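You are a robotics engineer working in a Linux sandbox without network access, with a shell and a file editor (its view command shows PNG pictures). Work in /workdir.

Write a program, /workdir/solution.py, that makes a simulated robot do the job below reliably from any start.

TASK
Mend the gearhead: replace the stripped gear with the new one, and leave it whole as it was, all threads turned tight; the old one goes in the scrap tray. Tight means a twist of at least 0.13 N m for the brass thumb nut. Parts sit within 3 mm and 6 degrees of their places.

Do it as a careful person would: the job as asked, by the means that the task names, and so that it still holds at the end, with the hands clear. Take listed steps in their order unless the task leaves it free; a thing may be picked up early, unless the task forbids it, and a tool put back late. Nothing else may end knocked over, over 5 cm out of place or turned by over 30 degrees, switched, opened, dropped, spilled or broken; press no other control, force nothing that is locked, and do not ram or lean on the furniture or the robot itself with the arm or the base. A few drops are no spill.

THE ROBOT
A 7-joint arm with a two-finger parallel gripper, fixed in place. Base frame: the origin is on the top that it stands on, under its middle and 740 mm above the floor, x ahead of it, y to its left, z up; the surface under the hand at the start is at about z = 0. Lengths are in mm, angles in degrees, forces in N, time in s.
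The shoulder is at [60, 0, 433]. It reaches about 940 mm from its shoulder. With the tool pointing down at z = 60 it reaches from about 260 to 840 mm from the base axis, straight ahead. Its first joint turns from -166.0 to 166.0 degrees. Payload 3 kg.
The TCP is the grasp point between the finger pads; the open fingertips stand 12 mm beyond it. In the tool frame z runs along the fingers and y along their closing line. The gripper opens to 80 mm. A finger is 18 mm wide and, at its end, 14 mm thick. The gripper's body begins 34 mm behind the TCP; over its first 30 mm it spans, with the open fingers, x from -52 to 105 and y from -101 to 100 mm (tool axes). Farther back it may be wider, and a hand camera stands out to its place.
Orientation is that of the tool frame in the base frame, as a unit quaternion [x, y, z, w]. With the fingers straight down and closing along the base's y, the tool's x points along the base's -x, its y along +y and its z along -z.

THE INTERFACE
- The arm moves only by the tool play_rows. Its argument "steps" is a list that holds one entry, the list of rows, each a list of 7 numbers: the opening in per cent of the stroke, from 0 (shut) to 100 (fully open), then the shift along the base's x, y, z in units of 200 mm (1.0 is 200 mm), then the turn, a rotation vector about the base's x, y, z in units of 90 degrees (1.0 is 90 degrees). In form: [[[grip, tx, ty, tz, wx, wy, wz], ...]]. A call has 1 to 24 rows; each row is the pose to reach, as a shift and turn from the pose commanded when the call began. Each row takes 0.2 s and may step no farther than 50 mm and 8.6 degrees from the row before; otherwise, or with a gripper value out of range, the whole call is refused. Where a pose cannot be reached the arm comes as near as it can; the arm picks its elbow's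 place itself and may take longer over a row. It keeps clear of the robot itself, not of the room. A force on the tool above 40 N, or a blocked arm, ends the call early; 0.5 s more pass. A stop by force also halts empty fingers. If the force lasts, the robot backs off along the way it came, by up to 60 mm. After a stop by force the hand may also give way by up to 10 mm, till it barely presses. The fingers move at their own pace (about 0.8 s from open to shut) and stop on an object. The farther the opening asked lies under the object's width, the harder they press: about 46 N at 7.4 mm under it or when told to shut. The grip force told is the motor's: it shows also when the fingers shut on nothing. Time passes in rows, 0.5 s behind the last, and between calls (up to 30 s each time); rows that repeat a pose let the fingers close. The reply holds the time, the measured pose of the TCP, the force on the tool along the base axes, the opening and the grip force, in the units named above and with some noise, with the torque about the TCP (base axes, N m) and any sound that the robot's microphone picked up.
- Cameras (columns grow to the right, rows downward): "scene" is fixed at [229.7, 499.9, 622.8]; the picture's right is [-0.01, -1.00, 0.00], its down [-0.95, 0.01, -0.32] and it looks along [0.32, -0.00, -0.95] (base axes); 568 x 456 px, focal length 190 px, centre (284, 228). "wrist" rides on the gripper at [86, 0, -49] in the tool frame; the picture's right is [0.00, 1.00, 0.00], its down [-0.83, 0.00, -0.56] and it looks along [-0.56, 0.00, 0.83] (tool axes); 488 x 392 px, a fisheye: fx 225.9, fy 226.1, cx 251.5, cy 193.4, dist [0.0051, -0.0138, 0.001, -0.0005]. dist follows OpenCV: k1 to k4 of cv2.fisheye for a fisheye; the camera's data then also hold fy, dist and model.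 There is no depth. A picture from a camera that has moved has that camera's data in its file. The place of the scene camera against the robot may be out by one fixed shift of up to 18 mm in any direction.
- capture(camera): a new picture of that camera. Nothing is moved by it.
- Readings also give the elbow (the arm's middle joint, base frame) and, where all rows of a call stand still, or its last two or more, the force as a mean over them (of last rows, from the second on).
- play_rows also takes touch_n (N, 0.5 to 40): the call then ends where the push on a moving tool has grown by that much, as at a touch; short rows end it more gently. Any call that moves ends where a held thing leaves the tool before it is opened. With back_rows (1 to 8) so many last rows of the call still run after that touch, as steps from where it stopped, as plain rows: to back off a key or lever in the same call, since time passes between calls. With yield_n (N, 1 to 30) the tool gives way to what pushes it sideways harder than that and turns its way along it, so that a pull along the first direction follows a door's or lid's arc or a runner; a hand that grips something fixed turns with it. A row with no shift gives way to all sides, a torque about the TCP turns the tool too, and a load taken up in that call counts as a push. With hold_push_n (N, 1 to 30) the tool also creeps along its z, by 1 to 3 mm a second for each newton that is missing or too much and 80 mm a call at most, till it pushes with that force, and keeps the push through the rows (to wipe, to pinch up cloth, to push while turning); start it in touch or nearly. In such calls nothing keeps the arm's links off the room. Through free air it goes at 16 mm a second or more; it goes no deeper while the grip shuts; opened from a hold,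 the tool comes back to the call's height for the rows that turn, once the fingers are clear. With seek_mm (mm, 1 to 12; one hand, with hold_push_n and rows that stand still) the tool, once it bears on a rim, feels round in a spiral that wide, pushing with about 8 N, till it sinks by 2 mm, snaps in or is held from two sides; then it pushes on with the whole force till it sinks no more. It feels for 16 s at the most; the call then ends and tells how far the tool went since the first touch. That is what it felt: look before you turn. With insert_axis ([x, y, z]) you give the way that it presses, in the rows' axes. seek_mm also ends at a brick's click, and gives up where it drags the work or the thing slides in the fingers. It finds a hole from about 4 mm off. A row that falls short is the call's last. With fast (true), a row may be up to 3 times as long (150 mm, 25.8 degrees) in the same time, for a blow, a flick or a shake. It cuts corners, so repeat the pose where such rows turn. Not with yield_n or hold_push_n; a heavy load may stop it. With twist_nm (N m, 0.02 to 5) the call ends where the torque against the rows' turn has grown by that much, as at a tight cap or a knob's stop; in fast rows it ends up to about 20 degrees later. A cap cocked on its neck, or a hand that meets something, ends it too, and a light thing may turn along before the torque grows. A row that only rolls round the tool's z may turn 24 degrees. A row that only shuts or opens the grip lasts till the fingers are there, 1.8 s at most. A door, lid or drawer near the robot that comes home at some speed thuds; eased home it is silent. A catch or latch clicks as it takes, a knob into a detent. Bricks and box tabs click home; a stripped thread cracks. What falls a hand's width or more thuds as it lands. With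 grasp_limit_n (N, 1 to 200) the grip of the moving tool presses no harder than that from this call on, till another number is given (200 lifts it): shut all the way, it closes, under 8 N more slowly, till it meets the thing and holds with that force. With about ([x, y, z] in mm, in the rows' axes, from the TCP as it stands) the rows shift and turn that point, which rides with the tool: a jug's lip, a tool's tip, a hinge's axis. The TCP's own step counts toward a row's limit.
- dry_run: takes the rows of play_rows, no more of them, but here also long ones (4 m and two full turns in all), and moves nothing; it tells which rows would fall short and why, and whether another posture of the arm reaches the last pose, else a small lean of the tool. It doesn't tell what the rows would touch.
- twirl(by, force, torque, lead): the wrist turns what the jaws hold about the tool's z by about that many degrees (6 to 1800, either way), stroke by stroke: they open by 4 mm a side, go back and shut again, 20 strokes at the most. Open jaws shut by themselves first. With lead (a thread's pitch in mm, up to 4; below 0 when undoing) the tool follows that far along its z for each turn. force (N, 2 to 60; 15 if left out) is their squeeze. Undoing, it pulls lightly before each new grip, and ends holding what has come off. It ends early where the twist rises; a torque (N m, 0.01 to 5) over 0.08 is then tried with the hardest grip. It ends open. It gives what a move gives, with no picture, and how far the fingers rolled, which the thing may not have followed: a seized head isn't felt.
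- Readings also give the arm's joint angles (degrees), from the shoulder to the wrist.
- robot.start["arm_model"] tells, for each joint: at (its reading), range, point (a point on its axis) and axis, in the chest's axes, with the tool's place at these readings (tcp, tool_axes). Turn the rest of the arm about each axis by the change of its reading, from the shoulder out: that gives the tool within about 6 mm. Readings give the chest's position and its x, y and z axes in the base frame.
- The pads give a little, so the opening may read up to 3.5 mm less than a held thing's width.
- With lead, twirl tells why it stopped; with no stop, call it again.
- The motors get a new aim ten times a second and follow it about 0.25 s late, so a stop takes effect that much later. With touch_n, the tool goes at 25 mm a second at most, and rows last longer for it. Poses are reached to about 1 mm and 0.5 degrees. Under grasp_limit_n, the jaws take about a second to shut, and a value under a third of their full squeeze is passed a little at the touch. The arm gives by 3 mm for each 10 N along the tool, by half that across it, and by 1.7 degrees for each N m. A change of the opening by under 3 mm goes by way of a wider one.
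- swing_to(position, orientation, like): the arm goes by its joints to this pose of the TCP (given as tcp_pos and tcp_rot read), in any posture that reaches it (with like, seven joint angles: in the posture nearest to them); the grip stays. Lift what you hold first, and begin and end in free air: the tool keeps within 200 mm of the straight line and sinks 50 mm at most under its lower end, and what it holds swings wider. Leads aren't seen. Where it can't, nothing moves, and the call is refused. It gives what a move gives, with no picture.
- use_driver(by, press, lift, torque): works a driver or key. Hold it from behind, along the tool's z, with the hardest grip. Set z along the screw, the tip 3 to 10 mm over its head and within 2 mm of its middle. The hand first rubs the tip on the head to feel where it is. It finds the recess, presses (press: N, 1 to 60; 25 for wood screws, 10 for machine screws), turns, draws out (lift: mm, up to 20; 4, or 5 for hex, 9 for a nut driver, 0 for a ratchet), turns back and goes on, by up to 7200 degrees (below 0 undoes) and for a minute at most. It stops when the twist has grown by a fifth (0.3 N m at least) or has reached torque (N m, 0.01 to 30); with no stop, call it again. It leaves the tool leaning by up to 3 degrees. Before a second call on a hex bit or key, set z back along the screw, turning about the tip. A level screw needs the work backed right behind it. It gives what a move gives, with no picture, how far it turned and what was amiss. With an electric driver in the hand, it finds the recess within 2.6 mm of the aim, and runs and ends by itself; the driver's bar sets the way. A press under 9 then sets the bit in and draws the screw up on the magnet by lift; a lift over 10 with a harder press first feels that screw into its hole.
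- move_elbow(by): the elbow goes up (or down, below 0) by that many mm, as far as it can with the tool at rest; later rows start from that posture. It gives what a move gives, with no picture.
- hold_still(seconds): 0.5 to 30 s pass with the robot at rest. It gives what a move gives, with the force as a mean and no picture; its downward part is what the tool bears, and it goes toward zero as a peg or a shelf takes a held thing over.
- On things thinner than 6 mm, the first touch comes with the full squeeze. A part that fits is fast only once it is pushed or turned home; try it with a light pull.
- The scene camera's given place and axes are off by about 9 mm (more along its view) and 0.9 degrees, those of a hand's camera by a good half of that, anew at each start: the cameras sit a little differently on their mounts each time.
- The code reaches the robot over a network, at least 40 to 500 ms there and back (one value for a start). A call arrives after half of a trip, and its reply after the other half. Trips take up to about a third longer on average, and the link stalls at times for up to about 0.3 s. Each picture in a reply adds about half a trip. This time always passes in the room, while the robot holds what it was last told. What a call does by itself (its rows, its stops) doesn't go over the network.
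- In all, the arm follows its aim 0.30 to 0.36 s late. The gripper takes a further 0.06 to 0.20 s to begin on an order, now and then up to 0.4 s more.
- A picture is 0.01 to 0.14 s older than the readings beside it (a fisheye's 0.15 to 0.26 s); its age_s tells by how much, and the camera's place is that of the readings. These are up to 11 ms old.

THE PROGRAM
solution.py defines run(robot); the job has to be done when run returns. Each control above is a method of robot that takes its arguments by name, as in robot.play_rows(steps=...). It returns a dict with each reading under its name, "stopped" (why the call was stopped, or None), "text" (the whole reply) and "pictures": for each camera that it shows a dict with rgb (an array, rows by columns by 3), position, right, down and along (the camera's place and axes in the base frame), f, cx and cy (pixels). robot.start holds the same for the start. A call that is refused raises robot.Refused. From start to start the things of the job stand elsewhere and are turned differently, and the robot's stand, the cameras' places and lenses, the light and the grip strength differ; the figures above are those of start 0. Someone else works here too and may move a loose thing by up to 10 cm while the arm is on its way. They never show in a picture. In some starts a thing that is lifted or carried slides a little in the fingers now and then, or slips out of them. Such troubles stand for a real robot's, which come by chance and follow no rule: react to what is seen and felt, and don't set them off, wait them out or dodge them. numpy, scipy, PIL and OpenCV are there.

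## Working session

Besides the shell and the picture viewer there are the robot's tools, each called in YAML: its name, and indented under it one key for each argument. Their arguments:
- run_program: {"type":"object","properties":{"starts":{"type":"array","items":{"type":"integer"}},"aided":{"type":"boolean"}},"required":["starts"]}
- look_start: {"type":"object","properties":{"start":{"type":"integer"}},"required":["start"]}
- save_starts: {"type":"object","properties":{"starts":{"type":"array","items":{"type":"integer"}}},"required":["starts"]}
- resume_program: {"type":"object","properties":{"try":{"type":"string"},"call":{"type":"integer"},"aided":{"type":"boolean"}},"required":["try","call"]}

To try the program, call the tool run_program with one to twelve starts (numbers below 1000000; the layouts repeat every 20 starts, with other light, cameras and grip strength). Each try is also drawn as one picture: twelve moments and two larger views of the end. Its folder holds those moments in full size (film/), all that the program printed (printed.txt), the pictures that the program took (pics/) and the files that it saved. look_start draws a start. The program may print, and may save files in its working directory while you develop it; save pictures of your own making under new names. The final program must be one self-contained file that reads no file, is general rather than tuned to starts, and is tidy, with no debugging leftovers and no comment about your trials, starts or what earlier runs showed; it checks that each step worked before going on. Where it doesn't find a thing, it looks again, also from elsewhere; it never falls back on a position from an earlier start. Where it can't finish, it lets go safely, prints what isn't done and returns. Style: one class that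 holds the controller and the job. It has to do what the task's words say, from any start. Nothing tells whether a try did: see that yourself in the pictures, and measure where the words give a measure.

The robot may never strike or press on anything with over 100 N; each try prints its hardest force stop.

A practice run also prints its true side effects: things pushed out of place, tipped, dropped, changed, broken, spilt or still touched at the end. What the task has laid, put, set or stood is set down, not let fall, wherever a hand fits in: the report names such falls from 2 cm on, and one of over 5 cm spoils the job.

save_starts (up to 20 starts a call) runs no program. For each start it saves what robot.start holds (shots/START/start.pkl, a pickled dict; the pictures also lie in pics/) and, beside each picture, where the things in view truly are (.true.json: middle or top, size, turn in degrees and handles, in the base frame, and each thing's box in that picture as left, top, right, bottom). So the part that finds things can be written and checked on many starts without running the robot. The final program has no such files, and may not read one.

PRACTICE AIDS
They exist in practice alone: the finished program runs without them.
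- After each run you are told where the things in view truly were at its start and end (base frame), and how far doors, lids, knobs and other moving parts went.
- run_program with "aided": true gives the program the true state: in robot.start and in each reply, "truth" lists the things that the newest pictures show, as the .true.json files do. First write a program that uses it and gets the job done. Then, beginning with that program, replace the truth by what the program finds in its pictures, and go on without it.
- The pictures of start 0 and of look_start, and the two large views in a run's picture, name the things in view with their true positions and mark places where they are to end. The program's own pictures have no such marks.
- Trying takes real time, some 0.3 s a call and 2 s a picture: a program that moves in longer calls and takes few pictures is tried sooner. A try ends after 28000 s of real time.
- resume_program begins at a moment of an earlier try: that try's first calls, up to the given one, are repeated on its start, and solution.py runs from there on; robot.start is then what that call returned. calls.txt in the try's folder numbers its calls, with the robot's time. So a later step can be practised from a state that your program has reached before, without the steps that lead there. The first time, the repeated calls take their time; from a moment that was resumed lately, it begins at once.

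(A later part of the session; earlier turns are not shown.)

```bash
cd /workdir && sed -n 1,470p src/p4_job.py
```

```text
# ---------------------------------------------------------------- the controller and the job

class Mender:
    """Moves the arm, keeps track of the things and does the job. A step that fails raises RuntimeError."""

    def __init__(self, robot):
        self.robot = robot
        self.read(robot.start)
        self.opening = self.width
        self.arm = robot.start["arm_model"]
        self.shoulder = np.add(robot.start["chest position"], self.arm["point"][1])
        self.mount, self.tint = np.zeros(6), None
        self.head, self.fixed, self.table, self.taken = None, list(ARM_BASE), None, []
        self.things = [dict(thing, pose=None, sure=False) for thing in (COVER, TRAY, LEAFLET, OLD_GEAR, NEW_GEAR, *NUTS)]
        self.cover, self.tray, self.leaflet, self.old_gear, self.new_gear, *self.nuts = self.things
        self.held = self.hold = self.hold_seen = self.held_width = None
        self.chosen, self.failed = None, []

    # ------------------------------------------------------------ moving

    def read(self, reply):
        self.tool = frame(reply["tcp_pos"], Rotation.from_quat(reply["tcp_rot"]).as_rotvec(degrees=True))
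        self.width, self.joints = reply["width"], reply["joint angles"]
        self.force = np.array(reply.get("mean force", reply["ft_force"]))
        self.twist = reply["torque"][2]

    def rows(self, start, poses, openings):
        return [[float(np.clip(opening / 0.8, 0, 100)), *((pose[:3, 3] - start[:3, 3]) / 200).tolist(),
                 *(turn_of(pose @ inv(start)) / 90).tolist()] for pose, opening in zip(poses, openings)]

    def call(self, rows, **options):
        """Plays one call's rows. Gives the reason if it was stopped."""
        reply = self.robot.play_rows(steps=[rows], **options)
        self.read(reply)
        if self.held and self.width < self.held_width - 5:
            part, self.held = self.held, None
            over_gearhead = norm(below(self.tool) - below(self.head)) < 170
            part["pose"] = raised(self.home(part), part["mouth"]) if over_gearhead else level(*below(self.tool))
            raise RuntimeError(f"the {part['name']} has left the fingers")
        return reply["stopped"]

    def play(self, poses, **options):
        """Takes the tool through these poses. Gives the reason if it was stopped."""
        start = self.tool
        while poses:
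            count = 1
            while count < min(len(poses), 24) and norm(turn_of(poses[count] @ inv(start))) < 170:
                count += 1
            batch, poses = poses[:count], poses[count:]
            stopped = self.call(self.rows(start, batch, [self.opening] * count), **options)
            if stopped:
                return stopped
            start = batch[-1]
            astray = norm(self.tool[:3, 3] - start[:3, 3]) > 15 or norm(turn_of(self.tool @ inv(start))) > 8
            if astray and "hold_push_n" not in options:
                raise RuntimeError("the arm fell short of a pose")
        return None

    def move(self, goal, step=45.0):
        """A straight move through free air."""
        if stopped := self.play(steps_between(self.tool, goal, step) + [goal]):
            raise RuntimeError(stopped)

    def settle(self, goal, within=1.0):
        """Takes out what is left between the tool's measured pose and a goal close by."""
        if norm(self.tool[:3, 3] - goal[:3, 3]) > within or norm(turn_of(goal @ inv(self.tool))) > within:
            self.move(goal)

    def come_down(self, goal):
        """Reaches a pose from above in stages; each corrects the last while the joints' play stays on one side."""
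        for height in (14, 6, 0):
            if self.tool[2, 3] > goal[2, 3] + height + 3 or not height:
                self.move(raised(goal, height), 20)

    def creep(self, goal, touch, step=4.0):
        """A slow straight move that ends at a touch. Tells whether it did."""
        return bool(self.play(steps_between(self.tool, goal, step), touch_n=touch))

    def set_fingers(self, opening, **options):
        self.opening = opening
        self.play([self.tool] * 3, **options)

    def wrist_of(self, tool):
        """The wrist's middle, seen from the shoulder."""
        behind = tool[:3, 3] - WRIST_BACK * tool[:3, 2] - self.shoulder
        outward = np.r_[behind[:2], 0] - (behind[:2] @ tool[:2, 2]) * tool[:3, 2]
        return behind - WRIST_OFFSET * outward / norm(outward)

    def roll_of(self, tool):
        """About what the last joint reads with the tool at this pose."""
        return wrap(heading(self.wrist_of(tool)) + 180 - yaw_and_lean(tool)[0] + 45) - 45

    def at_roll(self, position, roll):
        return pointing_down(position, heading(position - self.shoulder) + 180 - roll)

    def obstacles(self, but=None):
        return self.fixed + [solid for thing in self.things if thing["pose"] is not None and thing is not but
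                             and thing is not self.held for solid in placed(thing["pose"], thing["solids"])]

    def room(self, tool, obstacles, opening=None):
        """The clearance of the wrist, the hand and what it holds with the tool at this pose."""
        housing = self.shoulder + self.wrist_of(tool) + 65 * np.vstack([np.eye(3), -np.eye(3)])
        points = np.vstack([HAND_BODY, finger_points(opening or max(self.opening, self.width))])
        if self.held:
            points = np.vstack([points, apply(self.hold, self.held["points"])])
        return min(clearance(np.vstack([apply(tool, points), housing]), obstacles), apply(tool, HAND_BODY)[:, 2].min())

    def can_reach(self, tool):
        """Whether the arm's length and the ranges of its last joints allow a pose."""
        wrist = self.wrist_of(tool)
        span, out = norm(wrist), norm(wrist[:2])
        if not WRIST_REACH[0] < span < WRIST_REACH[1]:
            return False
        sag = np.degrees(np.arccos((span ** 2 + FOREARM ** 2 - UPPER_ARM ** 2) / (2 * span * FOREARM)))
        bend = heading((out, wrist[2])) - sag + heading((tool[:2, 2] @ wrist[:2] / out, -tool[2, 2]))
        return bend > WRIST_BEND and WRIST_ROLL[0] < self.roll_of(tool) < WRIST_ROLL[1]

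    def within_reach(self, pose):
        """The pose, shifted toward or away from the arm's base as far as the arm's reach calls for."""
        wrist = self.wrist_of(pose)
        low, high = np.sqrt((np.add(WRIST_REACH, (25, -12)) ** 2 - wrist[2] ** 2).clip(min=190 ** 2))
        out = norm(wrist[:2])
        return shifted(pose, np.r_[wrist[:2] / out * (np.clip(out, low, high) - out), 0])

    def climb_from(self, pose, height):
        """The poses from this one up to a height."""
        rise = height - pose[2, 3]
        return [pose] + [self.within_reach(each) for each in steps_between(pose, raised(pose, rise), 30) if rise > 0]

    def route(self, goal, height):
        """Up to a height, round the arm's base, and down to the goal: the poses of these three legs."""
        def polar(pose):
            offset, (yaw, swing) = pose[:3, 3] - self.shoulder, yaw_and_lean(pose)
            return np.r_[heading(offset), norm(offset[:2]), pose[2, 3], yaw, swing]

        up, down = self.climb_from(self.tool, height), self.climb_from(goal, height)[::-1]
        first, change = polar(up[-1]), polar(down[0]) - polar(up[-1])
        turn = change[0] + self.roll_of(up[-1]) - self.roll_of(down[0])
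        change[3] = turn + wrap(change[3] - turn)
        length = norm([np.radians(change[0]) * (first[1] + max(change[1], 0)), *change[1:3]])
        count = int(max(length / 42, (abs(change[3]) + norm(change[4:])) / 7.9)) + 1
        across = []
        for share in np.arange(1, count) / count:
            azimuth, radius, z, yaw, *swing = first + share * change
            position = np.r_[self.shoulder[:2] + radius * level(yaw=azimuth)[:2, 0], z]
            across.append(self.within_reach(frame(position, swing) @ pointing_down((0, 0, 0), yaw)))
        return up, [up[-1], *across, down[0]], down

    def follow(self, way):
        poses = [pose for start, end in zip(way, way[1:]) for pose in steps_between(start, end)]
        if stopped := self.play(poses + way[-1:] * 2):
            raise RuntimeError(stopped)

    def way_to(self, goal, target=None):
        """The lowest route that keeps clear of all things but the target."""
        obstacles, others = self.obstacles(), self.obstacles(but=target)
        here, there = self.room(self.tool, obstacles), self.room(goal, others)
        short = norm((goal - self.tool)[:3, 3]) < 100
        for height in (0, 90, 150, 200, 240, 280, 330, 380):
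            up, across, down = self.route(goal, height)
            margin = np.clip(min(here, there) - 1, 6, 20) if short and not height else 20
            closely = [pose for start, end in zip(across, across[1:]) for pose in steps_between(start, end, 15)]
            if (all(self.room(pose, obstacles) > margin for pose in closely)
                    and all(self.room(pose, obstacles) > min(here, 8) - 3 for pose in up)
                    and all(self.room(pose, others) > np.clip(there, 3, 8) - 3 for pose in down)):
                return up + across[1:], down[1:]
        raise RuntimeError("there is no clear way for the hand")

    def travel(self, goal, opening=None, target=None):
        self.untwist()
        if abs(self.joints[2]) > 2.5 * TWISTED:
            azimuth = heading(self.tool[:3, 3] - self.shoulder)
            upper_arm_upright = np.r_[self.shoulder[:2] + 510 * level(yaw=azimuth)[:2, 0], SAFE_Z]
            self.follow(sum(self.way_to(self.at_roll(upper_arm_upright, self.roll_of(self.tool))), []))
            self.read(self.robot.move_elbow(by=30))
            self.untwist()
        self.opening = self.opening if opening is None else opening
        over, down = self.way_to(goal, target)
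        if len(down) > 2 and len(over) > 3:
            self.follow(over)
            self.untwist()
            over = [self.tool]
        self.follow(over + down)

    def tool_at(self, joints):
        """Where the arm's model has the tool at these readings of the joints."""
        pose = np.eye(4)
        for reading, at, point, axis in zip(joints, self.arm["at"], self.arm["point"], self.arm["axis"]):
            pose = pose @ frame(point, np.multiply(axis, reading - at)) @ frame(np.negative(point))
        return pose @ frame(self.arm["tcp"])

    def untwist(self):
        """The upper arm twists as the hand moves about; this turns it back in steps, with the tool in its place."""
        def misfit(others):
            error = back @ self.tool_at(np.insert(others, 2, twist))
            return np.r_[error[:3, 3], 5 * turn_of(error)]

        goal = self.tool
        for _ in range(6):
            if abs(self.joints[2]) < TWISTED:
                return
            back, twist = inv(self.tool_at(self.joints)), self.joints[2] - np.sign(self.joints[2]) * TWISTED
            solution = least_squares(misfit, np.delete(self.joints, 2))
            like = np.insert(solution.x, 2, twist)
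            sway = norm((back @ self.tool_at((like + self.joints) / 2))[:3, 3])
            if solution.cost > 1 or sway + 5 > self.room(self.tool, self.obstacles()):
                LOG("untwist skipped", self.joints[2], solution.cost, sway)
                return
            before = self.joints
            try:
                self.read(self.robot.swing_to(position=goal[:3, 3].tolist(), like=like.tolist(),
                                              orientation=Rotation.from_matrix(goal[:3, :3]).as_quat().tolist()))
            except self.robot.Refused:
                LOG("untwist refused", self.joints)
                return
            LOG("untwist", before[2], like[2], self.joints[2], norm((self.tool - goal)[:3, 3]))

    def best_pose(self, poses, costs, but=None, openings=None, least=12.0):
        """Of the poses that the hand can take and come down to, the cheapest.

        Tight ones cost more, and so do those that are like one at which a step has failed.
        """
        obstacles, best, best_cost = self.obstacles(but), None, np.inf
        for index in np.argsort(costs):
            pose, cost, opening = poses[index], costs[index], np.broadcast_to(openings, len(poses))[index]
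            if cost >= best_cost:
                break
            if not self.can_reach(pose):
                continue
            room = self.room(pose, obstacles, opening)
            cost += 150 * sum(norm((pose - other)[:3, 3]) < 25 and norm(turn_of(pose @ inv(other))) < 25
                              for other in self.failed)
            if room > least and cost + 6 * max(30 - room, 0) < best_cost:
                way_out = self.climb_from(pose @ level(z=-HOVER), SAFE_Z)
                room = min([room] + [self.room(each, obstacles, opening) for each in way_out])
                cost += 6 * max(30 - room, 0)
                if room > least and cost < best_cost:
                    best, best_cost = pose, cost
        self.chosen = best
        return best

    def effort(self, pose):
        return abs(self.roll_of(pose) - self.roll_of(self.tool)) / 4 + max(abs(self.roll_of(pose) + 45) - 110, 0)

    # ------------------------------------------------------------ seeing

    def look(self, around=None):
        picture = self.robot.capture(camera="wrist")["pictures"]["wrist"]
        view = make_view(picture, self.mount, self.tint, below(self.tool) if around is None else around * (1, 1, 0), 250)
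        view.update(fingers=placed(self.tool, finger_solids(self.width)), blockers=self.blockers())
        return view

    def blockers(self):
        """The large things that may hide others."""
        solids = [PLINTH]
        if self.head is not None:
            top = box(-68, 68, -38, 38, 90, 139) if self.in_place(self.cover) else drum(7, 90, SHAFT_TOP_Z, SHAFT_X)
            solids += placed(self.head, [box(-76, 76, -46, 46, 60, GEAR_SEAT_Z), top])
        if self.leaflet["pose"] is not None:
            solids += placed(self.leaflet["pose"], [self.leaflet["solids"][0] - (0, 0, 0, 5)])
        return solids

    def look_at(self, point, height, others=()):
        """A picture of a point from some way above it, and not from where the other views were taken."""
        poses, costs, blockers = [], [], self.blockers()
        for yaw in range(0, 360, 20):
            for ahead in (-55, -10, 35, 90):
                for extra in (0, 50, 110, 180):
                    pose = pointing_down(point + (0, 0, height + extra), yaw) @ level(x=ahead)
                    eye = apply(pose, CAMERA_AT)
                    if all(norm(eye - view["given"][:3, 3]) > 70 for view in others):
                        poses.append(pose)
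                        costs.append(self.effort(pose) + extra / 2 + abs(ahead - (20 if others else -55)) / 4
                                     + 500 * hidden(point + ring(22, 12, 8), eye, blockers).mean())
        pose = self.best_pose(poses, costs, least=20)
        if pose is None:
            return None
        self.travel(pose)
        return self.look(point)

    def find_gearhead(self):
        def guesses(views, centre, reach):
            found = [match for view in views for match in
                     search([view], CLOSED_GEARHEAD["marks"], centre, reach, 4, range(0, 360, 8), 3)]
            return [pose for score, pose in ranked(found)
                    if score > 0.2 and 300 < norm((pose[:3, 3] - self.shoulder)[:2]) < 700][:2]

        def leads():
            pictures = self.robot.start["pictures"].values()
            yield from guesses([make_view(picture, np.zeros(6)) for picture in pictures], self.shoulder * (1, 1, 0), 700)
            for azimuth in sorted(range(-100, 101, 40), key=lambda each: abs(each - heading(self.tool[:3, 3]))):
                position = np.r_[self.shoulder[:2] + 430 * level(yaw=azimuth)[:2, 0], 400]
                self.travel(self.at_roll(position, 0))
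                yield from guesses([self.look()], below(self.tool), 400)

        if not any(self.survey(guess) for guess in leads()):
            raise RuntimeError("the gearhead is not to be seen")

    def survey(self, guess):
        """Looks at the gearhead from all round: that gives its pose, the camera's mount and what stands about."""
        def view_from(roll, ahead, aside, z):
            self.travel(self.at_roll(np.r_[guess[:2, 3], z], roll) @ level(ahead, aside))
            views.append(self.look(below(guess)))

        views, self.tint, self.mount[:] = [], None, 0
        view_from(50, 30, 0, SAFE_Z)
        score, guess = search(views, CLOSED_GEARHEAD["marks"], below(guess), 120, 3, range(0, 360, 5))[0]
        if score < 0.25:
            return False
        self.tint = views[0]["tint"]
        view_from(-55, 30, 70, SAFE_Z)
        view_from(-160, 30, -70, SAFE_Z)
        share, pose = self.calibrate(views, guess)
        LOG("calibrate", share, self.mount)
        if share < 0.7:
            return False
        self.head, self.cover["pose"] = raised(pose, -RIM_Z), pose
        self.fixed = ARM_BASE + placed(self.head, STAND + [GANTRY])
        self.find_leaflet(views)
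        for roll, aside in ((-160, 40), (-55, -40), (50, 0)):
            view_from(roll, 0, aside, 230)
        self.cover["pose"] = fit(views, self.cover, pose, (0, 1, 5), (5, 3, 2, 2), calibrate=True)[1]
        self.head = raised(self.cover["pose"], -RIM_Z)
        self.find_leaflet(views)
        for part in (self.old_gear, *self.nuts):
            part["pose"] = self.home(part)
        for part in (self.cover, *self.nuts):
            part["sure"] = True
        for thing, yaws in ((self.tray, range(0, 180, 6)), (self.new_gear, [0])):
            score, pose = search(views, thing["marks"], below(self.head), 520, 4, yaws)[0]
            thing["pose"] = pose if score > 0.4 else None
        grid = grid_round(below(self.head), 450, 5)
        bare = (layer(views, "bare", grid)[0] > 0.45).astype(np.uint8)
        room = 5 * cv2.distanceTransform(np.pad(bare, 1), cv2.DIST_L2, 5)[1:-1:3, 1:-1:3]
        self.table = grid[::3, ::3][room > 10], room[room > 10]
        return True

    def calibrate(self, views, guess):
        """Fits the cover's pose and the camera's mount together. Gives the share of edges that fit, and the pose."""
        marks = CLOSED_GEARHEAD["marks"]
        guess = search(views, marks, below(guess), 30, 3, range(0, 360, 3))[0][1]
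        yaws = heading(guess[:, 0]) + np.arange(-6, 7, 2)
        rough = [raised(search([view], marks, below(guess), 24, 2, yaws)[0][1], RIM_Z) for view in views]
        fine = [fit([view], self.cover, pose, (0, 1, 2, 5), (6, 4, 2))[1] for view, pose in zip(views, rough)]
        results = []
        for seen_at, reaches in ((fine, (3, 4, 3, 2)), (rough, (6, 5, 3, 2)), (None, (8, 5, 3, 2))):
            self.mount[:] = 0
            share, pose = fit(views, self.cover, raised(guess, RIM_Z), (0, 1, 5), reaches, True, seen_at)
            results.append((share, pose, self.mount.copy()))
        share, pose, self.mount[:] = ranked(results)[0]
        return share, pose

    def find_leaflet(self, views):
        """The leaflet is the one tall thing near the gearhead."""
        def block_views():
            for view in views:
                view["blockers"] = self.blockers()

        self.leaflet["pose"] = None
        block_views()
        score, pose = search(views, self.leaflet["marks"], below(self.head), 450, 7, range(0, 360, 4))[0]
        if score > 0.15:
            self.leaflet["pose"] = fit(views, self.leaflet, pose, (0, 1, 5), (6, 4, 2))[1]
        block_views()

    def home(self, part):
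        return self.head @ part["home"]

    def on_gearhead(self, part):
        return part["pose"] is not None and part is not self.held and part["pose"][2, 3] > 75

    def in_place(self, part):
        """Whether a part is on its pin or stud, or the cover on the case."""
        if not self.on_gearhead(part):
            return False
        off = inv(self.home(part)) @ part["pose"]
        return norm(off[:2, 3]) < 4 and off[2, 3] < (15 if "drums" in part else 1) and tilt_of(off) < 12

    def floor_at(self, point):
        """The height of what a small part would lie on at this place, but for the gearhead."""
        floors = ((self.tray["pose"], (72, 62), TRAY_FLOOR), (self.head, (101, 61), 10.0),
                  (None if self.on_gearhead(self.cover) else self.cover["pose"], (70, 40), 35.0))
        return max([z for pose, half, z in floors
                    if pose is not None and (np.abs(apply(inv(pose), point)[:2]) < half).all()], default=0.0)

    def matches(self, view, thing, centre, reach, most):
        """Where a thing shows on the table or on the gearhead, but for the places of things of its hue."""
        yaws = [0] if "drums" in thing else range(0, 360, 6)
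        found = search([view], thing["marks"], centre * (1, 1, 0), reach, max(min(thing["size"], 30) / 9, reach / 160),
                       yaws, most + 3)
        found = [match for match in found if norm(self.table[0] - below(match[1]), axis=1).min() < thing["size"] + 70]
        for z in thing["floors"][1:] if norm(centre * (1, 1, 0) - below(self.head)) < reach + 60 else ():
            above = search([view], thing["marks"], below(self.head) + (0, 0, z), 80, min(thing["size"], 30) / 9, yaws, 4)
            found += [match for match in above if (np.abs((inv(self.head) @ match[1])[:2, 3]) < (78, 48)).all()]
        if thing.get("hue") == "brass":
            others = [part["pose"] for part in (self.old_gear, *self.nuts) if part is not thing]
            others += [self.cover["pose"] @ COVER["handle"], self.head @ level(MOTOR_X, 0, GEAR_SEAT_Z)]
            found = [match for match in found if all(norm((match[1] - other)[:3, 3]) > 16 for other in others)]
        return [pose for score, pose in ranked(found)[:most] if score > 0.3]

    def leads_to(self, thing):
        """Places where a loose thing may be: where it was last, then wherever it shows from farther away."""
        centre, views, leads = below(self.head), [], []
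        if thing["pose"] is not None:
            centre = below(thing["pose"])
            yield thing["pose"][:3, 3] if self.on_gearhead(thing) else centre
        for point in (centre, centre, below(self.head), *apply(self.head, ring(230, 0, 6))):
            if view := self.look_at(point, SAFE_Z, views[-2:]):
                views.append(view)
                for pose in self.matches(view, thing, point, 400, 3):
                    if sum(norm(pose[:3, 3] - lead) < 40 for lead in leads) < 2:
                        leads.append(pose[:3, 3])
                        yield leads[-1]

    def locate(self, thing):
        """Finds a part and measures its pose from two sides, unless that is known already."""
        if thing["sure"]:
            return
        results = []
        for point in self.leads_to(thing):
            first = self.look_at(point, thing["size"] + 100)
            guesses = self.matches(first, thing, point, 130, 2) if first else []
            if first and norm(point - self.home(thing)[:3, 3]) < 15:
                guesses.insert(0, self.home(thing))
            for guess in guesses:
                if second := self.look_at(guess[:3, 3], thing["size"] + 75, [first]):
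                    results.append(self.measure([first, second], thing, guess))
                    LOG("locate", thing["name"], results[-1][0], results[-1][1][:3, 3], tilt_of(results[-1][1]))
                    if results[-1][0] > 0.5:
                        thing.update(pose=results[-1][1], sure=True)
                        return
        if not results or ranked(results)[0][0] < 0.38:
            raise RuntimeError(f"the {thing['name']} is not to be seen")
        thing.update(pose=ranked(results)[0][1], sure=True)

    def measure(self, views, part, guess):
        """Gives how well a part near this pose fits two views, and its pose; just its seat's if it is seated."""
        home, high = self.home(part), guess[2, 3] > 75
        if part is self.cover:
            score, pose = ranked(fit(views, part, start, range(6), (8, 5, 3, 2)) for start in [guess] + [home] * int(high))[0]
            if high and abs(pose[2, 3] - RIM_Z) < 2 and tilt_of(pose) < 2.2:
                return fit(views, part, level(*pose[:2, 3], RIM_Z, heading(pose[:, 0])), (0, 1, 5), (3, 2, 2))
            return score, pose
        results = [measure_resting(views, part, guess[:3, 3], guess[2, 3] if high else self.floor_at(guess[:3, 3]))]
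        if norm((guess - home)[:3, 3]) < 20:
            score, pose = ranked(track(views, part, raised(home, up), (0, 1, 2)) for up in (0, 8))[0]
            LOG("  at home", score, (inv(home) @ pose)[:3, 3])
            if pose[2, 3] < home[2, 3] + 3:
                pose = track(views, part, raised(pose, (home - pose)[2, 3]))[1]
            results.append((score + 0.04, pose))
        if ranked(results)[0][0] < 0.7:
            score, pose = measure_leaning(views, part, middle_of(part, ranked(results)[0][1]))
            results.append((score - 0.05, pose))
        LOG("  results", [(round(float(a), 2), round(tilt_of(b))) for a, b in results])
        score, pose = ranked(results)[0]
        if part is self.old_gear and tilt_of(pose) > 90:
            return score, upside_down(part, pose)
        return score, right_way_round(views, part, pose) if part is self.new_gear else pose

    def sighting(self, part, view):
        """Checks that a part is still where it was measured, and corrects its place."""
        if "drums" in part:
            score, pose = track([view], part, part["pose"])
        else:
            score, pose = fit([view], part, part["pose"], (0, 1, 5), (3, 2, 2))
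        LOG("sighting", part["name"], score, pose[:3, 3], pose[:3, 3] - part["pose"][:3, 3])
        if score < (0.22 if "drums" in part else 0.35) or norm((pose - part["pose"])[:3, 3]) > 5:
            raise RuntimeError(f"the {part['name']} is not where it was")
```

```bash
cd /workdir && sed -n 470,910p src/p4_job.py; cat dev/shim.py
```

```text
            raise RuntimeError(f"the {part['name']} is not where it was")
        part["pose"] = pose

    def free_spots(self, part):
        """Places on bare table with room for a part and the hand, the handiest first."""
        spots, room = self.table
        others = [(below(thing["pose"]), thing["size"]) for thing in self.things
                  if thing["pose"] is not None and thing is not part and "size" in thing]
        if part is not self.cover and self.on_gearhead(self.cover):
            others += [(spot, self.cover["size"] + 25) for spot in self.free_spots(self.cover)[:1]]
        for centre, size in others + self.taken:
            room = np.minimum(room, norm(spots - centre, axis=1) - size)
        out, away = norm((spots - self.shoulder)[:, :2], axis=1), norm(spots - below(self.head), axis=1)
        cost = away + 4 * (410 - out).clip(min=0) + 3 * (out - 620).clip(min=0)
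        cost += 8 * (0.7 * part["size"] + 52 - room).clip(min=0)
        if self.leaflet["pose"] is not None:
            cost += 2 * (apply(inv(self.leaflet["pose"]), spots)[:, 1] + 300).clip(min=0)
        order = np.argsort(cost)
        return spots[order][room[order] > part["size"] + 5]

    # ------------------------------------------------------------ taking and putting

    def grip(self, part, grasp, width):
        """Comes up to a part along the fingers, looks once more, and closes on it."""
        self.travel(grasp @ level(z=-HOVER), width + 14, part)
        before = part["pose"]
        if part is self.cover or not self.in_place(part):
            self.sighting(part, self.look())
        grasp = part["pose"] @ inv(before) @ grasp
        self.settle(grasp @ level(z=-HOVER))
        if self.creep(grasp, 8):
            raise RuntimeError(f"the fingers met something on their way to the {part['name']}")
        self.settle(grasp)
        self.take(part, width)

    def take(self, part, width):
        part["sure"] = False
        self.set_fingers(0, grasp_limit_n=part["squeeze"])
        if not width - 4.5 < self.width < width + 3:
            self.set_fingers(width + 14)
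            raise RuntimeError(f"the fingers did not close on the {part['name']}")
        self.held, self.held_width, self.hold = part, self.width, inv(self.tool) @ part["pose"]
        self.hold[1, 3] -= apply(self.hold, part.get("middle", part["handle"][:3, 3]))[1]
        self.hold_seen = self.hold_in_picture(self.look())

    def hold_in_picture(self, view):
        """The held part's pose in the tool's frame, as it looks in this view."""
        part, pose = self.held, self.tool @ self.hold
        if "drums" not in part:
            return inv(self.tool) @ fit([view], part, pose, range(6), (8, 5, 3, 2, 2))[1]

        def moved(values):
            return frame((values[0], 0, values[1]), (0, values[2], 0)) @ self.hold

        def merit(values):
            return likeness(patches, part, self.tool @ moved(values)) - 0.004 * values[0] ** 2 - 1e-4 * values[2] ** 2

        patches = [patch(view, part, middle_of(part, pose), 10)]
        return moved(ranked(climb(merit, start, (1, 1, 3), 3) for start in ((0, 0, 0), (0, 5, 0)))[0][1])

    def check_hold(self):
        """Looks whether the held part has slid in the fingers. The cover's new pose shows well enough to go by."""
        seen = self.hold_in_picture(self.look())
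        slide = seen @ inv(self.hold_seen)
        LOG("slide", self.held["name"], slide[:3, 3], turn_of(slide))
        if self.held is self.cover:
            self.hold = seen
        elif abs(slide[0, 3]) > 3.5 or norm(turn_of(slide)) > 8:
            raise RuntimeError(f"the {self.held['name']} has slid in the fingers")

    def let_go(self):
        """Opens the fingers and draws them back."""
        part, self.held = self.held, None
        part["pose"] = self.tool @ self.hold
        self.set_fingers(self.width + 14)
        self.move(self.tool @ level(z=-HOVER), 20)

    def pick_up(self, part):
        """Takes a part along its axis from wherever it is. A round one is first stood up in the open if need be."""
        for _ in range(7):
            self.locate(part)
            if self.in_place(part) and part["name"] == "thumb nut":
                return self.unscrew(part)
            grasp = self.grasp_along_axis(part)
            if grasp is not None:
                self.grip(part, grasp, part["width"])
                return self.lift(part["mouth"] + 8, 45 if part["pose"][2, 3] > 75 else 0)
            self.stand_up(part)
        raise RuntimeError(f"the {part['name']} would not stand up")

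    def lift(self, gently, farther):
        if self.creep(raised(self.tool, gently), 15, 5):
            raise RuntimeError(f"the {self.held['name']} sticks")
        if farther:
            self.move(raised(self.tool, farther), 20)

    def grasp_along_axis(self, part):
        handle = part["pose"] @ part["handle"]
        if part is self.cover:
            grasps = [handle @ level(yaw=yaw) @ DOWN for yaw in range(0, 360, 15)]
            on_case = [self.home(part) @ inv(part["pose"]) @ grasp for grasp in grasps]
            costs = [abs(self.roll_of(grasp) + 45) + 15 * abs(yaw % 180 - 90) + 500 * (not self.can_reach(grasp))
                     for grasp, yaw in zip(on_case, range(0, 360, 15))]
            return self.best_pose(grasps, costs, part, part["width"] + 14, 1)
        if self.in_place(part):
            return pointing_down(handle[:3, 3], heading(self.head[:, 0]))
        grasps = [handle @ level(yaw=yaw) @ DOWN for yaw in range(0, 360, 10) if tilt_of(handle) < 15]
        return self.best_pose(grasps, [self.effort(grasp) for grasp in grasps], part, part["width"] + 14, 4)

    def leaning_grasps(self, part):
        """Ways to take a round part across one of its drums or by its ends: (the tool's pose, the width)."""
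        pose, (first, widest, last) = part["pose"], part["drums"]
        tilt, azimuth = tilt_of(pose), heading(pose[:, 2])
        across = azimuth + np.array([0, 180]) if 15 < tilt < 165 else range(0, 360, 10)
        holds = [(np.mean(ends), 2 * radius, across) for radius, *ends in {widest, last if tilt < 90 else first}]
        if abs(tilt - 90) < 15:
            holds.append((last[2] / 2, last[2], azimuth + np.array([90, 270])))
        floor = box(-2000, 2000, -2000, 2000, -9, apply(pose, part["points"])[:, 2].min() + 2)
        solids = [floor] + placed(pose, part["solids"])
        for z, width, yaws in holds:
            fingers = finger_points(width + 4)
            for yaw in yaws:
                for leaning in LEANS:
                    for back in (2, 4, 6, 9):
                        grasp = pointing_down(apply(pose, (0, 0, z)), yaw) @ lean(leaning) @ level(z=-back)
                        if clearance(apply(grasp, fingers), solids) > 0.5:
                            yield grasp, width
                            break

    def stand_up(self, part):
        """Takes a round part with the hand leaning, and sets it down in the open, more upright than it was."""
        def outcome(grasp):
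            axis = (inv(grasp) @ part["pose"])[:3, 2]
            tilts = np.degrees(np.arccos((uprights @ axis).clip(-1, 1)))
            costs = 4 * np.min([rest + 2 * np.abs(tilts - rest) for rest in part["rests"]], axis=0) + 0.3 * np.abs(LEANS)
            return costs.min(), LEANS[costs.argmin()]

        uprights = np.array([(DOWN @ lean(leaning))[2, :3] for leaning in LEANS])
        choices = list(self.leaning_grasps(part)) if "drums" in part else []
        costs = [outcome(grasp)[0] + 0.3 * tilt_of(grasp @ DOWN) + self.effort(grasp) + 20 * (width < 19)
                 for grasp, width in choices]
        grasp = self.best_pose([grasp for grasp, _ in choices], costs, part,
                               [width + 14 for _, width in choices], 3)
        if grasp is None:
            raise RuntimeError(f"the {part['name']} lies where the hand cannot take it")
        width, leaning = next(width for each, width in choices if each is grasp), outcome(grasp)[1]
        LOG("stand_up", yaw_and_lean(grasp), width, leaning, self.room(grasp, self.obstacles(part), width + 14))
        self.grip(part, grasp, width)
        if self.creep(raised(self.tool, 6) @ level(z=-HOVER), 15, 5):
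            raise RuntimeError(f"the {part['name']} sticks")
        self.park(leaning)

    def poses_over(self, spot, floor, leaning=0.0):
        """Tool poses, one for each of many yaws, at which the held part rests on a floor at this spot."""
        poses = []
        for yaw in range(0, 360, 15):
            tool = pointing_down((0, 0, 0), yaw) @ lean(leaning)
            points = apply(tool @ self.hold, self.held["points"])
            poses.append(shifted(tool, np.r_[spot[:2] - points[:, :2].mean(axis=0), floor - points[:, 2].min()]))
        return poses

    def park(self, leaning=0.0):
        """Sets the held part down on a free spot of the table."""
        part = self.held
        for _ in range(12):
            for spot in self.free_spots(part)[:1]:
                poses = self.poses_over(spot, 0, leaning)
                goal = self.best_pose(poses, [self.effort(pose) for pose in poses], least=4 if leaning else 15)
                if goal is not None:
                    self.travel(self.within_reach(raised(goal, 70)))
                    if self.looks_free(spot, part["size"] + 10):
                        return self.set_down(goal, 0)
                self.taken.append((spot, -0.7 * part["size"]))
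        raise RuntimeError(f"there is no room for the {part['name']}")

    def looks_free(self, spot, size):
        view = self.look()
        view["blockers"] += placed(self.tool @ self.hold, [solid - (0, 0, 0, 7) for solid in self.held["solids"]])
        plain, shown = layer([view], "plain", spot + np.vstack([ring(radius, 0, 24) for radius in np.arange(5, size, 6)]))
        LOG("park", spot, (plain[shown > 0] < 0.3).sum(), shown.sum())
        return (plain[shown > 0] < 0.3).sum() < 0.2 * max(shown.sum(), 20)

    def set_down(self, goal, floor):
        """Lowers the held part over a goal till it touches the floor there, and lets go."""
        gap = apply(goal @ self.hold, self.held["points"])[:, 2].min() - floor
        self.move(raised(goal, 14 - gap), 30)
        self.creep(raised(self.tool, -20), 2.5, 2)
        LOG("set_down", apply(self.tool @ self.hold, self.held["points"])[:, 2].min() - floor)
        self.let_go()

    def put_back(self, seat, twists):
        """Lowers the held part onto its pin, shaft or stud, and works it down to its seat.

        twists: the turns about the tool's z that let it past what it meets on its way down.
        """
        def gap():
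            return (self.tool @ self.hold)[2, 3] - seat[2, 3]

        part = self.held
        mouth = part["home"][2, 3] + part["mouth"] - seat[2, 3]
        self.travel(raised(seat, SHAFT_TOP_Z + 25 - seat[2, 3]) @ inv(self.hold))
        self.check_hold()
        if part is self.cover:
            self.come_down(raised(seat, SHAFT_TOP_Z + 5 - RIM_Z) @ inv(self.hold))
        self.come_down(raised(seat, mouth + 5) @ inv(self.hold))
        free = self.force
        for turn in twists:
            self.creep(raised(self.tool, -gap() - 3), 3, 2)
            LOG("seat", gap(), self.force - free)
            if gap() < 1.5:
                return
            if gap() > mouth - 3.5:
                self.play([self.tool] * 3, hold_push_n=6, seek_mm=4)
                LOG("seek", gap(), self.tool[:3, 3] - (seat @ inv(self.hold))[:3, 3])
                continue
            self.play([self.tool] * 3)
            ease = 0.15 * (self.force - free) * (1, 1, 0)
            self.play(steps_between(self.tool, shifted(self.tool, ease) @ level(yaw=turn), turn=2.5), hold_push_n=4)
            LOG("twist", turn, gap(), ease)
        if gap() > min(6, mouth - 3.5):
            raise RuntimeError(f"the {part['name']} does not go home")

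    def check_home(self, part):
        self.locate(part)
        if not self.in_place(part) or part["pose"][2, 3] > part["home"][2, 3] + 0.5:
            raise RuntimeError(f"the {part['name']} is not home")

    # ------------------------------------------------------------ thumb nuts

    def over_stud(self, nut, z, roll):
        return self.at_roll(np.r_[nut["pose"][:2, 3], z], roll)

    def stroke(self, way, **options):
        """Grips, turns a nut by one stroke along its thread (1: off, -1: on), lets go and turns back."""
        def row(opening, share):
            return [opening / 0.8, 0, 0, way * share * STROKE / 360 * PITCH / 200, 0, 0, way * share * STROKE / 90]

        shares = np.arange(1, 11) / 10
        rise = row(0, 1)[3]
        back = [[*row(NUT_OPENING, 1 - share)[:3], rise, *row(0, 1 - share)[4:]] for share in (0, *shares)]
        self.opening = NUT_OPENING
        return self.call([row(NUT_SQUEEZE, share) for share in (0, *shares)] + back, **options)

    def roll_to(self, goal):
        """Turns the open hand about its own axis."""
        turn = self.roll_of(self.tool) - self.roll_of(goal)
        count = int(abs(turn) / 23) + 1
        self.call([[self.opening / 0.8, 0, 0, 0, 0, 0, turn * index / count / 90] for index in range(1, count + 1)])
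        self.settle(goal)

    def unscrew(self, nut):
        """Turns a nut off its stud, and ends holding it."""
        self.travel(self.over_stud(nut, NUT_GRIP_Z + HOVER, ROLL_OFF), NUT_OPENING + 4, nut)
        self.sighting(nut, self.look())
        self.opening = NUT_OPENING
        self.settle(self.over_stud(nut, self.tool[2, 3], ROLL_OFF))
        if self.creep(self.over_stud(nut, nut["pose"][2, 3] + NUT_GRIP_Z - NUT_SEAT_Z, ROLL_OFF), 8):
            raise RuntimeError("the fingers met something on their way to the thumb nut")
        for _ in range(18):
            self.settle(self.over_stud(nut, nut["pose"][2, 3] + NUT_GRIP_Z - NUT_SEAT_Z, ROLL_OFF), 1.5)
            if stopped := self.stroke(1):
                raise RuntimeError(stopped)
            nut["pose"] = raised(nut["pose"], STROKE / 360 * PITCH)
            if nut["pose"][2, 3] > NUT_SEAT_Z + THREAD:
                nut["pose"][2, 3] = NUT_SEAT_Z + THREAD
                self.settle(self.over_stud(nut, nut["pose"][2, 3] + nut["handle"][2, 3], ROLL_OFF))
                self.take(nut, nut["width"])
                if not self.creep(raised(self.tool, 12), 10, 2):
                    return self.move(raised(self.tool, 20))
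                self.held = None
                self.set_fingers(NUT_OPENING)
        raise RuntimeError("the thumb nut does not come off")

    def screw_on(self, nut):
        """Turns a nut that stands on its stud down till it is tight."""
        for count in range(18):
            z = NUT_GRIP_Z + max(THREAD - 1.5 - count * STROKE / 360 * PITCH, 0.3)
            self.settle(self.over_stud(nut, z, ROLL_ON), 1.5)
            if self.stroke(-1, twist_nm=SNUG):
                LOG("snug", count, self.twist, self.roll_of(self.tool))
                if self.tighten(nut):
                    return
                self.roll_to(self.over_stud(nut, z, ROLL_ON))
        raise RuntimeError("the thumb nut does not get tight")

    def tighten(self, nut):
        """Turns on in small steps with the hardest grip, feeling the twist at each. Tells whether it got tight."""
        self.set_fingers(NUT_OPENING)
        if self.roll_of(self.tool) > ROLL_OFF - 120:
            self.roll_to(self.over_stud(nut, NUT_GRIP_Z, ROLL_OFF - 120))
        self.settle(level(*nut["pose"][:2, 3], NUT_GRIP_Z) @ frame(turn=turn_of(self.tool)))
        self.set_fingers(0, grasp_limit_n=nut["squeeze"])
        twists, tight = [0.0] * 6, False
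        while not tight and len(twists) < 26 and (len(twists) < 12 or np.mean(twists[-3:]) > 0.05):
            self.move(self.tool @ level(yaw=6))
            twists.append(self.twist)
            tight = np.mean(twists[-2:]) > TIGHT or np.mean(twists[-6:]) > 0.8 * TIGHT
        LOG("tighten", tight, twists[6:])
        self.set_fingers(NUT_OPENING)
        return tight

    # ------------------------------------------------------------ the steps

    def take_off(self, part):
        """Takes a part off the gearhead and sets it down on the table."""
        self.locate(part)
        if self.on_gearhead(part):
            self.pick_up(part)
            self.park()

    def scrap(self, gear):
        for _ in range(3):
            self.locate(gear)
            middle = middle_of(gear, gear["pose"])
            if self.floor_at(middle) == TRAY_FLOOR and middle[2] < 35:
                return
            self.pick_up(gear)
            self.lay_in_tray()
            self.find_tray()
        raise RuntimeError("the stripped gear does not stay in the tray")

    def lay_in_tray(self):
        for _ in range(4):
            self.find_tray()
            tray, poses, costs = self.tray["pose"], [], []
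            for spot in lattice((0, -22, 22), (0, -14, 14), [0]):
                for leaning in (0, -10, 10):
                    poses += self.poses_over(apply(tray, spot), TRAY_FLOOR, leaning)
                    costs += [self.effort(pose) + 3 * norm(spot) + 12 * abs(leaning) for pose in poses[len(costs):]]
            goal = self.best_pose(poses, costs, least=8)
            if goal is None:
                raise RuntimeError("the hand cannot get into the tray")
            self.travel(self.within_reach(raised(goal, 90)))
            if any(norm((pose - tray)[:2, 3]) < 15 for pose in self.matches(self.look(), self.tray, below(tray), 140, 1)):
                return self.set_down(goal, TRAY_FLOOR)
        raise RuntimeError("the scrap tray does not stay put")

    def find_tray(self):
        for point in self.leads_to(self.tray):
            if view := self.look_at(point, 210):
                for pose in self.matches(view, self.tray, point, 140, 1):
                    LOG("tray", pose[:2, 3])
                    self.tray["pose"] = pose
                    return
        raise RuntimeError("the scrap tray is not to be seen")

    def align_hold(self):
        """A round part has no yaw of its own, so it is given the tool's."""
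        turn = level(yaw=-heading((inv(DOWN) @ self.hold)[:, 0]))
        self.hold, self.hold_seen = self.hold @ turn, self.hold_seen @ turn

    def fit_gear(self, gear):
        self.pick_up(gear)
        self.align_hold()
        self.put_back(self.home(gear), (8, 8, -16, -16, 24, 16, -30, -20, 30, 20))
        self.let_go()
        self.check_home(gear)

    def fit_cover(self, cover):
        self.pick_up(cover)
        self.put_back(self.home(cover), (1.5, -3, 4.5, -6, 3, 0, 1.5, -3, 1.5))
        self.let_go()
        self.check_home(cover)
        self.head = raised(cover["pose"], -RIM_Z)

    def fit_nut(self, nut):
        self.pick_up(nut)
        self.align_hold()
        seat = self.at_roll(raised(self.home(nut), THREAD)[:3, 3], ROLL_ON) @ DOWN
        self.put_back(seat, (20, -20, 20, -20))
        nut["pose"], self.held = seat, None
        self.set_fingers(NUT_OPENING)
        self.screw_on(nut)
        self.move(raised(self.tool, HOVER), 20)
        self.check_home(nut)

    def run(self):
        first, second = self.nuts
        steps = [("find the gearhead", lambda _: self.find_gearhead(), self.cover),
                 ("take off the first thumb nut", self.take_off, first),
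                 ("take off the second thumb nut", self.take_off, second),
                 ("take off the cover", self.take_off, self.cover),
                 ("put the stripped gear in the scrap tray", self.scrap, self.old_gear),
                 ("fit the new gear", self.fit_gear, self.new_gear),
                 ("put the cover back", self.fit_cover, self.cover),
                 ("tighten the first thumb nut", self.fit_nut, first),
                 ("tighten the second thumb nut", self.fit_nut, second)]
        while steps and self.attempt(*steps[0]):
            steps.pop(0)
        self.retire()
        print("Not done: " + "; ".join(step[0] for step in steps) if steps else "The gearhead is mended.")

    def attempt(self, name, step, part):
        """Does a step; after a failure it takes the hand clear, looks for the part anew and tries again."""
        for count in range(6):
            try:
                if count:
                    self.recover()
                LOG("STEP", name)
                step(part)
                return True
            except (RuntimeError, self.robot.Refused) as trouble:
                print(f"Trying to {name}: {trouble}.")
                LOG("TROUBLE", trouble)
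                part["sure"] = False
                self.failed += [] if self.chosen is None else [self.chosen]
                self.chosen = None
        return False

    def recover(self):
        """Takes the hand clear, and sets down what it holds."""
        if not self.held and self.width < 24:
            self.set_fingers(30)
        self.creep(raised(self.tool, 45 if self.tool[2, 3] < 260 else 1), 20, 5)
        if self.held:
            self.park()

    def retire(self):
        """Ends with the hand empty and high above the work."""
        try:
            if self.held:
                self.recover()
        except (RuntimeError, self.robot.Refused) as trouble:
            print(f"Trying to find a place for what the hand holds: {trouble}.")
        try:
            if self.held:
                self.creep(raised(self.tool, -self.tool[2, 3]), 3)
                self.let_go()
            self.follow(self.climb_from(self.tool, SAFE_Z))
        except (RuntimeError, self.robot.Refused) as trouble:
            print(f"Trying to take the hand clear: {trouble}.")


def run(robot):
    Mender(robot).run()


# ---- development shim
import pickle, time, traceback
_LOG=open('log.txt','w'); _S={'t':0,'n':0,'pic':0}; _P=[]
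np.set_printoptions(precision=2,suppress=True,linewidth=250)
_KEY={'thumb nut':'thumb','cover':'gearhead cover','new gear':'new gear','stripped gear':'stripped gear'}
DROPS=None
def LOG(*a):
    if a[0]=='STEP':
        pickle.dump({k:v for k,v in _S['m'].__dict__.items() if k!='robot'},open('state_%d.pkl'%_S['n'],'wb'))
    if a[0]=='locate' and _S.get('truth'):
        c=[t for t in _S['truth'] if 'centre' in t and _KEY[a[1]] in t['name']]
        if c: t=min(c,key=lambda t:norm(np.array(t['centre'])-a[3])); a=(*a,'TRUE',t['centre'],t['tilt'],t['yaw'])
    print('[%d %.0fs p%d]'%(_S['n'],_S['t'],_S['pic']-1),*['%.3f'%x if isinstance(x,(float,np.floating)) else x for x in a],file=_LOG,flush=True)
class _Spy:
    def __init__(s,r): s._r=r; s.start=r.start; s.Refused=r.Refused; s.calls=open('trace.txt','w')
    def __getattr__(s,n):
        def f(**k):
            m=_S.get('m'); drop=False
            if DROPS and n=='play_rows' and m.held:
                if _S.get('carry') is not m.hold_seen and _S.get('fresh',True): _S['left']=DROPS(m.held['name']); _S['fresh']=False
                rows=k['steps'][0]
                if 'hold_push_n' not in k and 'grasp_limit_n' not in k and np.abs(np.array(rows)[:,1:]).max()>0.01:
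                    if _S['left']<len(rows):
                        j=_S['left']; k=dict(steps=[rows[:j]+[[min(100,(m.width+12)/.8),*r[1:]] for r in (rows+rows[-1:]*3)[j:j+3]]]); drop=True
                    _S['left']-=len(rows)
            elif m and not m.held: _S['fresh']=True
            o=getattr(s._r,n)(**k); _S['n']+=1
            if drop:
                LOG('DROP',m.held['name'],apply(inv(m.head),o['tcp_pos']).round()); _S['fresh']=True
                o=s._r.play_rows(steps=[[[0,0,0,0,0,0,0]]*3]); _S['n']+=1
            if o.get('truth'): _S['truth']=o['truth']
            if o.get('time_s'): _S['t']=o['time_s']
            if n=='capture':
                m=_S['m']; _S['pic']+=1
                _P.append(dict(pic=o['pictures'][k['camera']],tool=m.tool,width=m.width,mount=m.mount.copy(),tint=m.tint,head=m.head,hold=m.hold,held=m.held and m.held['name'],truth=o.get('truth')))
                tr=[(t['name'][:11],t['centre'],t['tilt']) for t in o.get('truth') or [] if 'centre' in t and norm(np.array(t['centre'])-m.tool[:3,3])<190 and any(w in t['name'] for w in('gear','nut'))]
                print(_S['n'],'pic',_S['pic']-1,tr,file=s.calls,flush=True)
            elif 'tcp_pos' in o:
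                T=frame(o['tcp_pos'],Rotation.from_quat(o['tcp_rot']).as_rotvec(degrees=True)); y,w=yaw_and_lean(T)
                print(_S['n'],n[:5],len(k['steps'][0]) if 'steps' in k else '',{a:b for a,b in k.items() if a!='steps'} or '','t',o['time_s'],o['tcp_pos'],'yaw %.1f'%y,w[:2].round(1),'F',o.get('mean force',o['ft_force']),'Tz',o['torque'][2],'w',o['width'],o['gripper_force'],'j',[round(x) for x in o['joint angles']],(o['stopped'] or '')[:90],''.join(l for l in o['text'].split('\n') if l.startswith(('sound','heard'))),file=s.calls,flush=True)
                m=_S.get('m')
                if m and m.held and o.get('truth'):
                    key=_KEY[m.held['name']]
                    c=[(apply(inv(T),t['centre']),t['tilt']) for t in o['truth'] if 'centre' in t and key in t['name']]
                    if c:
                        c=min(c,key=lambda e:norm(e[0])); last=_S.get('inhand')
                        if not last or last[2] is not m.held or norm(last[0]-c[0])>1.6 or abs(last[1]-c[1])>1.5:
                            _S['inhand']=(*c,m.held); LOG('  TRUE in hand',m.held['name'],c[0].round(1),c[1])
                elif m and not m.held: _S['inhand']=None
                extra=set(o)-_S.setdefault('keys',set())
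                if extra: _S['keys']|=extra; print('   newkeys',{a:str(o[a])[:200] for a in extra if _S['n']>1 and a not in('truth','pictures')},file=s.calls,flush=True)
            return o
        return f
def run(robot):
    m=_S['m']=Mender(_Spy(robot)); t0=time.time()
    try: (globals().get('HOOK') or Mender.run)(m)
    except Exception: traceback.print_exc()
    finally: pickle.dump(_P,open('log.pkl','wb')); print('sim %.0f s, real %.0f s, cpu %.0f'%(_S['t'],time.time()-t0,time.process_time()))
```

```bash
cd /workdir && ls runs | tail -14; cat dev/t19.py dev/t20.py dev/off.py; for s in 21; do echo == $s; cat runs/022_start$s/printed.txt; cut -c1-200 runs/022_start$s/log.txt; done
```

```text
020_start17
020_start18
020_start19
020_start2
020_start3
020_start7
020_start9
021_start3
022_start21
022_start23
022_start27
022_start29
022_start32
022_start46
exec(open('dev/off.py').read())
import json,time
class Stop(Exception): pass
class R:
    start=pickle.load(open('shots/0/start.pkl','rb'))
def world(s):
    T={}
    for f in glob.glob('shots/%d/pics/*.true.json'%s):
        j=json.load(open(f))
        for t in (j if isinstance(j,list) else j.get('things',j.get('truth'))): T[t['name']]=t
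    m=Mender(R); c=T['gearhead cover']; m.head=level(*c['centre'][:2],0,c['yaw']); m.fixed=ARM_BASE+placed(m.head,STAND+[GANTRY])
    if 'leaflet' in T: m.leaflet['pose']=level(*T['leaflet']['centre'][:2],0,T['leaflet']['yaw'])
    m.tray['pose']=m.head@level(-250,40)
    m.tool=m.at_roll(m.head[:3,3]+(0,0,300),-45); m.opening=m.width=30
    return m,T
def how(m,g):
    gr=m.grasp_along_axis(g)
    if gr is not None: return 'axis %.0f'%m.room(gr,m.obstacles(g),32)
    out=[]
    def grip(part,grasp,width): out.append('lean %.0f w%.0f room %.0f'%(tilt_of(grasp@DOWN),width,m.room(grasp,m.obstacles(g),width+14))); raise Stop
    m.grip=grip
    try: m.stand_up(g)
    except Stop: return out[0]
    except RuntimeError: return 'NONE'
def LOG(*a): pass
if __name__=='__main__':
  for s in range(20):
    m,T=world(s)
    if 'new gear' not in T: print(s,'unseen'); continue
    g=m.new_gear; c=T['new gear']; g['pose']=level(*c['centre'][:2]); t=time.time()
    print(s,apply(inv(m.head),c['centre'])[:2].round(),c['tilt'],'leaflet',m.leaflet['pose'] is not None and (inv(m.head)@m.leaflet['pose'])[:2,3].round(),how(m,g),'%.1fs'%(time.time()-t))
exec(open('dev/t19.py').read().split("if __name__")[0])
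m,T=world(9); 
for part,tilt in ((m.new_gear,0),(m.nuts[0],90)):
  print(part['name'])
  for y in (-110,-86,-72,72,86,100,115,130,145):
    row=[]
    for x in (0,60,90,115):
        if tilt==0 and abs(y)<84 and x<120: row.append('-'); continue
        part['pose']=resting(part,apply(m.head,(x,y,0)),0,tilt,heading(m.head[:,0])+30); row.append(how(m,part))
    print(y,row)
  part['pose']=None
import glob,pickle,sys
src=''.join(open(f).read() for f in sorted(glob.glob('/workdir/src/p[1-4]_*.py')))
exec(compile(src,'src','exec'))
np.set_printoptions(precision=2,suppress=True,linewidth=200)
DBG=[]
def LOG(*a): print(*a)
def load(f):
    m=Mender.__new__(Mender); m.__dict__.update(pickle.load(open(f,'rb')))
    for t,T in zip(m.things,(COVER, TRAY, LEAFLET, OLD_GEAR, NEW_GEAR, *NUTS)): t.update(T)
    return m
== 21
Trying to take off the cover: the fingers did not close on the cover.
Trying to fit the new gear: the new gear lies where the hand cannot take it.
Trying to fit the new gear: the new gear lies where the hand cannot take it.
Trying to fit the new gear: the new gear lies where the hand cannot take it.
Trying to fit the new gear: the new gear lies where the hand cannot take it.
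Trying to fit the new gear: the new gear lies where the hand cannot take it.
Trying to fit the new gear: the new gear lies where the hand cannot take it.
Not done: fit the new gear; put the cover back; tighten the first thumb nut; tighten the second thumb nut
sim 416 s, real 816 s, cpu 77
[0 0s p-1] STEP find the gearhead
[6 14s p2] calibrate 0.835 [ 0.11 -0.5   6.65 -0.2  -0.11  0.04]
[12 30s p5] STEP take off the first thumb nut
[14 47s p6] sighting thumb nut 0.683 [296.05 485.86 141.  ] [-0.25  0.    0.  ]
[34 122s p7]   TRUE in hand thumb nut [-0.8  0.3 12.6] 0
[38 127s p8] park [179.35 579.83   0.  ] 0 96
[40 131s p8] set_down 0.879
[42 134s p8] STEP take off the second thumb nut
[44 138s p9] sighting thumb nut 0.579 [242.28 374.06 141.  ] [-0.12  0.25  0.  ]
[64 214s p10]   TRUE in hand thumb nut [ 0.  -0.2 14.2] 0
[68 222s p11] park [-15.65 534.83   0.  ] 0 96
[70 225s p11] set_down 0.747
[72 228s p11] STEP take off the cover
[75 236s p12] sighting cover 0.795 [269.03 430.05 106.  ] [-0.33  0.22  0.  ]
[80 244s p12] TROUBLE the fingers did not close on the cover
[81 247s p12] STEP take off the cover
[85 253s p14] locate cover 0.921 [269.03 430.08 106.  ] 0.000 TRUE [270.0, 430.0, 130.0] 0 -90.000
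[88 260s p15] sighting cover 0.803 [268.73 429.94 106.  ] [-0.31 -0.13  0.  ]
[93 269s p16]   TRUE in hand cover [-0.9 23.3 24.3] 0
[97 276s p17] park [104.35 414.83   0.  ] 0 86
[99 280s p17] set_down 0.049
[101 283s p17] STEP put the stripped gear in the scrap tray
[104 289s p18] untwist -30.000 -2.000 -1.900 0.300
[106 292s p19]   at home 0.533 [-0.5 -1.   0.5]
[106 292s p19]   results [(0.55, 0), (0.57, 0), (0.48, 4)]
[106 292s p19] locate stripped gear 0.573 [268.59 443.58  98.  ] 0.000 TRUE [269.0, 444.0, 115.0] 0 -90.000
[113 310s p20]   TRUE in hand stripped gear [-0.9 -0.2 18.8] 0
[116 315s p21] tray [309.35 680.5 ]
[120 324s p22] set_down -0.011
[124 329s p23] tray [309.35 680.5 ]
[128 334s p25]   results [(0.71, 0)]
[128 334s p25] locate stripped gear 0.706 [309.95 680.52   4.  ] 0.000 TRUE [311.0, 680.0, 21.0] 0 -29.000
[128 334s p25] STEP fit the new gear
[132 342s p27]   results [(0.77, 0)]
[132 342s p27] locate new gear 0.770 [378.51 392.08   0.  ] 0.000 TRUE [378.0, 393.0, 17.0] 0 160.000
[132 342s p27] TROUBLE the new gear lies where the hand cannot take it
[133 350s p27] STEP fit the new gear
[137 356s p29]   results [(0.76, 0)]
[137 356s p29] locate new gear 0.765 [378.68 392.49   0.  ] 0.000 TRUE [378.0, 393.0, 17.0] 0 160.000
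[137 356s p29] TROUBLE the new gear lies where the hand cannot take it
[138 364s p29] STEP fit the new gear
[142 370s p31]   results [(0.77, 0)]
[142 370s p31] locate new gear 0.775 [378.68 392.08   0.  ] 0.000 TRUE [378.0, 393.0, 17.0] 0 160.000
[142 370s p31] TROUBLE the new gear lies where the hand cannot take it
[143 377s p31] STEP fit the new gear
[147 382s p33]   results [(0.77, 0)]
[147 382s p33] locate new gear 0.770 [378.84 392.08   0.  ] 0.000 TRUE [378.0, 393.0, 17.0] 0 160.000
[147 382s p33] TROUBLE the new gear lies where the hand cannot take it
[148 389s p33] STEP fit the new gear
[152 395s p35]   results [(0.78, 0)]
[152 395s p35] locate new gear 0.780 [378.59 392.42   0.  ] 0.000 TRUE [378.0, 393.0, 17.0] 0 160.000
[152 395s p35] TROUBLE the new gear lies where the hand cannot take it
[153 403s p35] STEP fit the new gear
[157 409s p37]   results [(0.78, 0)]
[157 409s p37] locate new gear 0.776 [378.75 392.42   0.  ] 0.000 TRUE [378.0, 393.0, 17.0] 0 160.000
[157 409s p37] TROUBLE the new gear lies where the hand cannot take it
```

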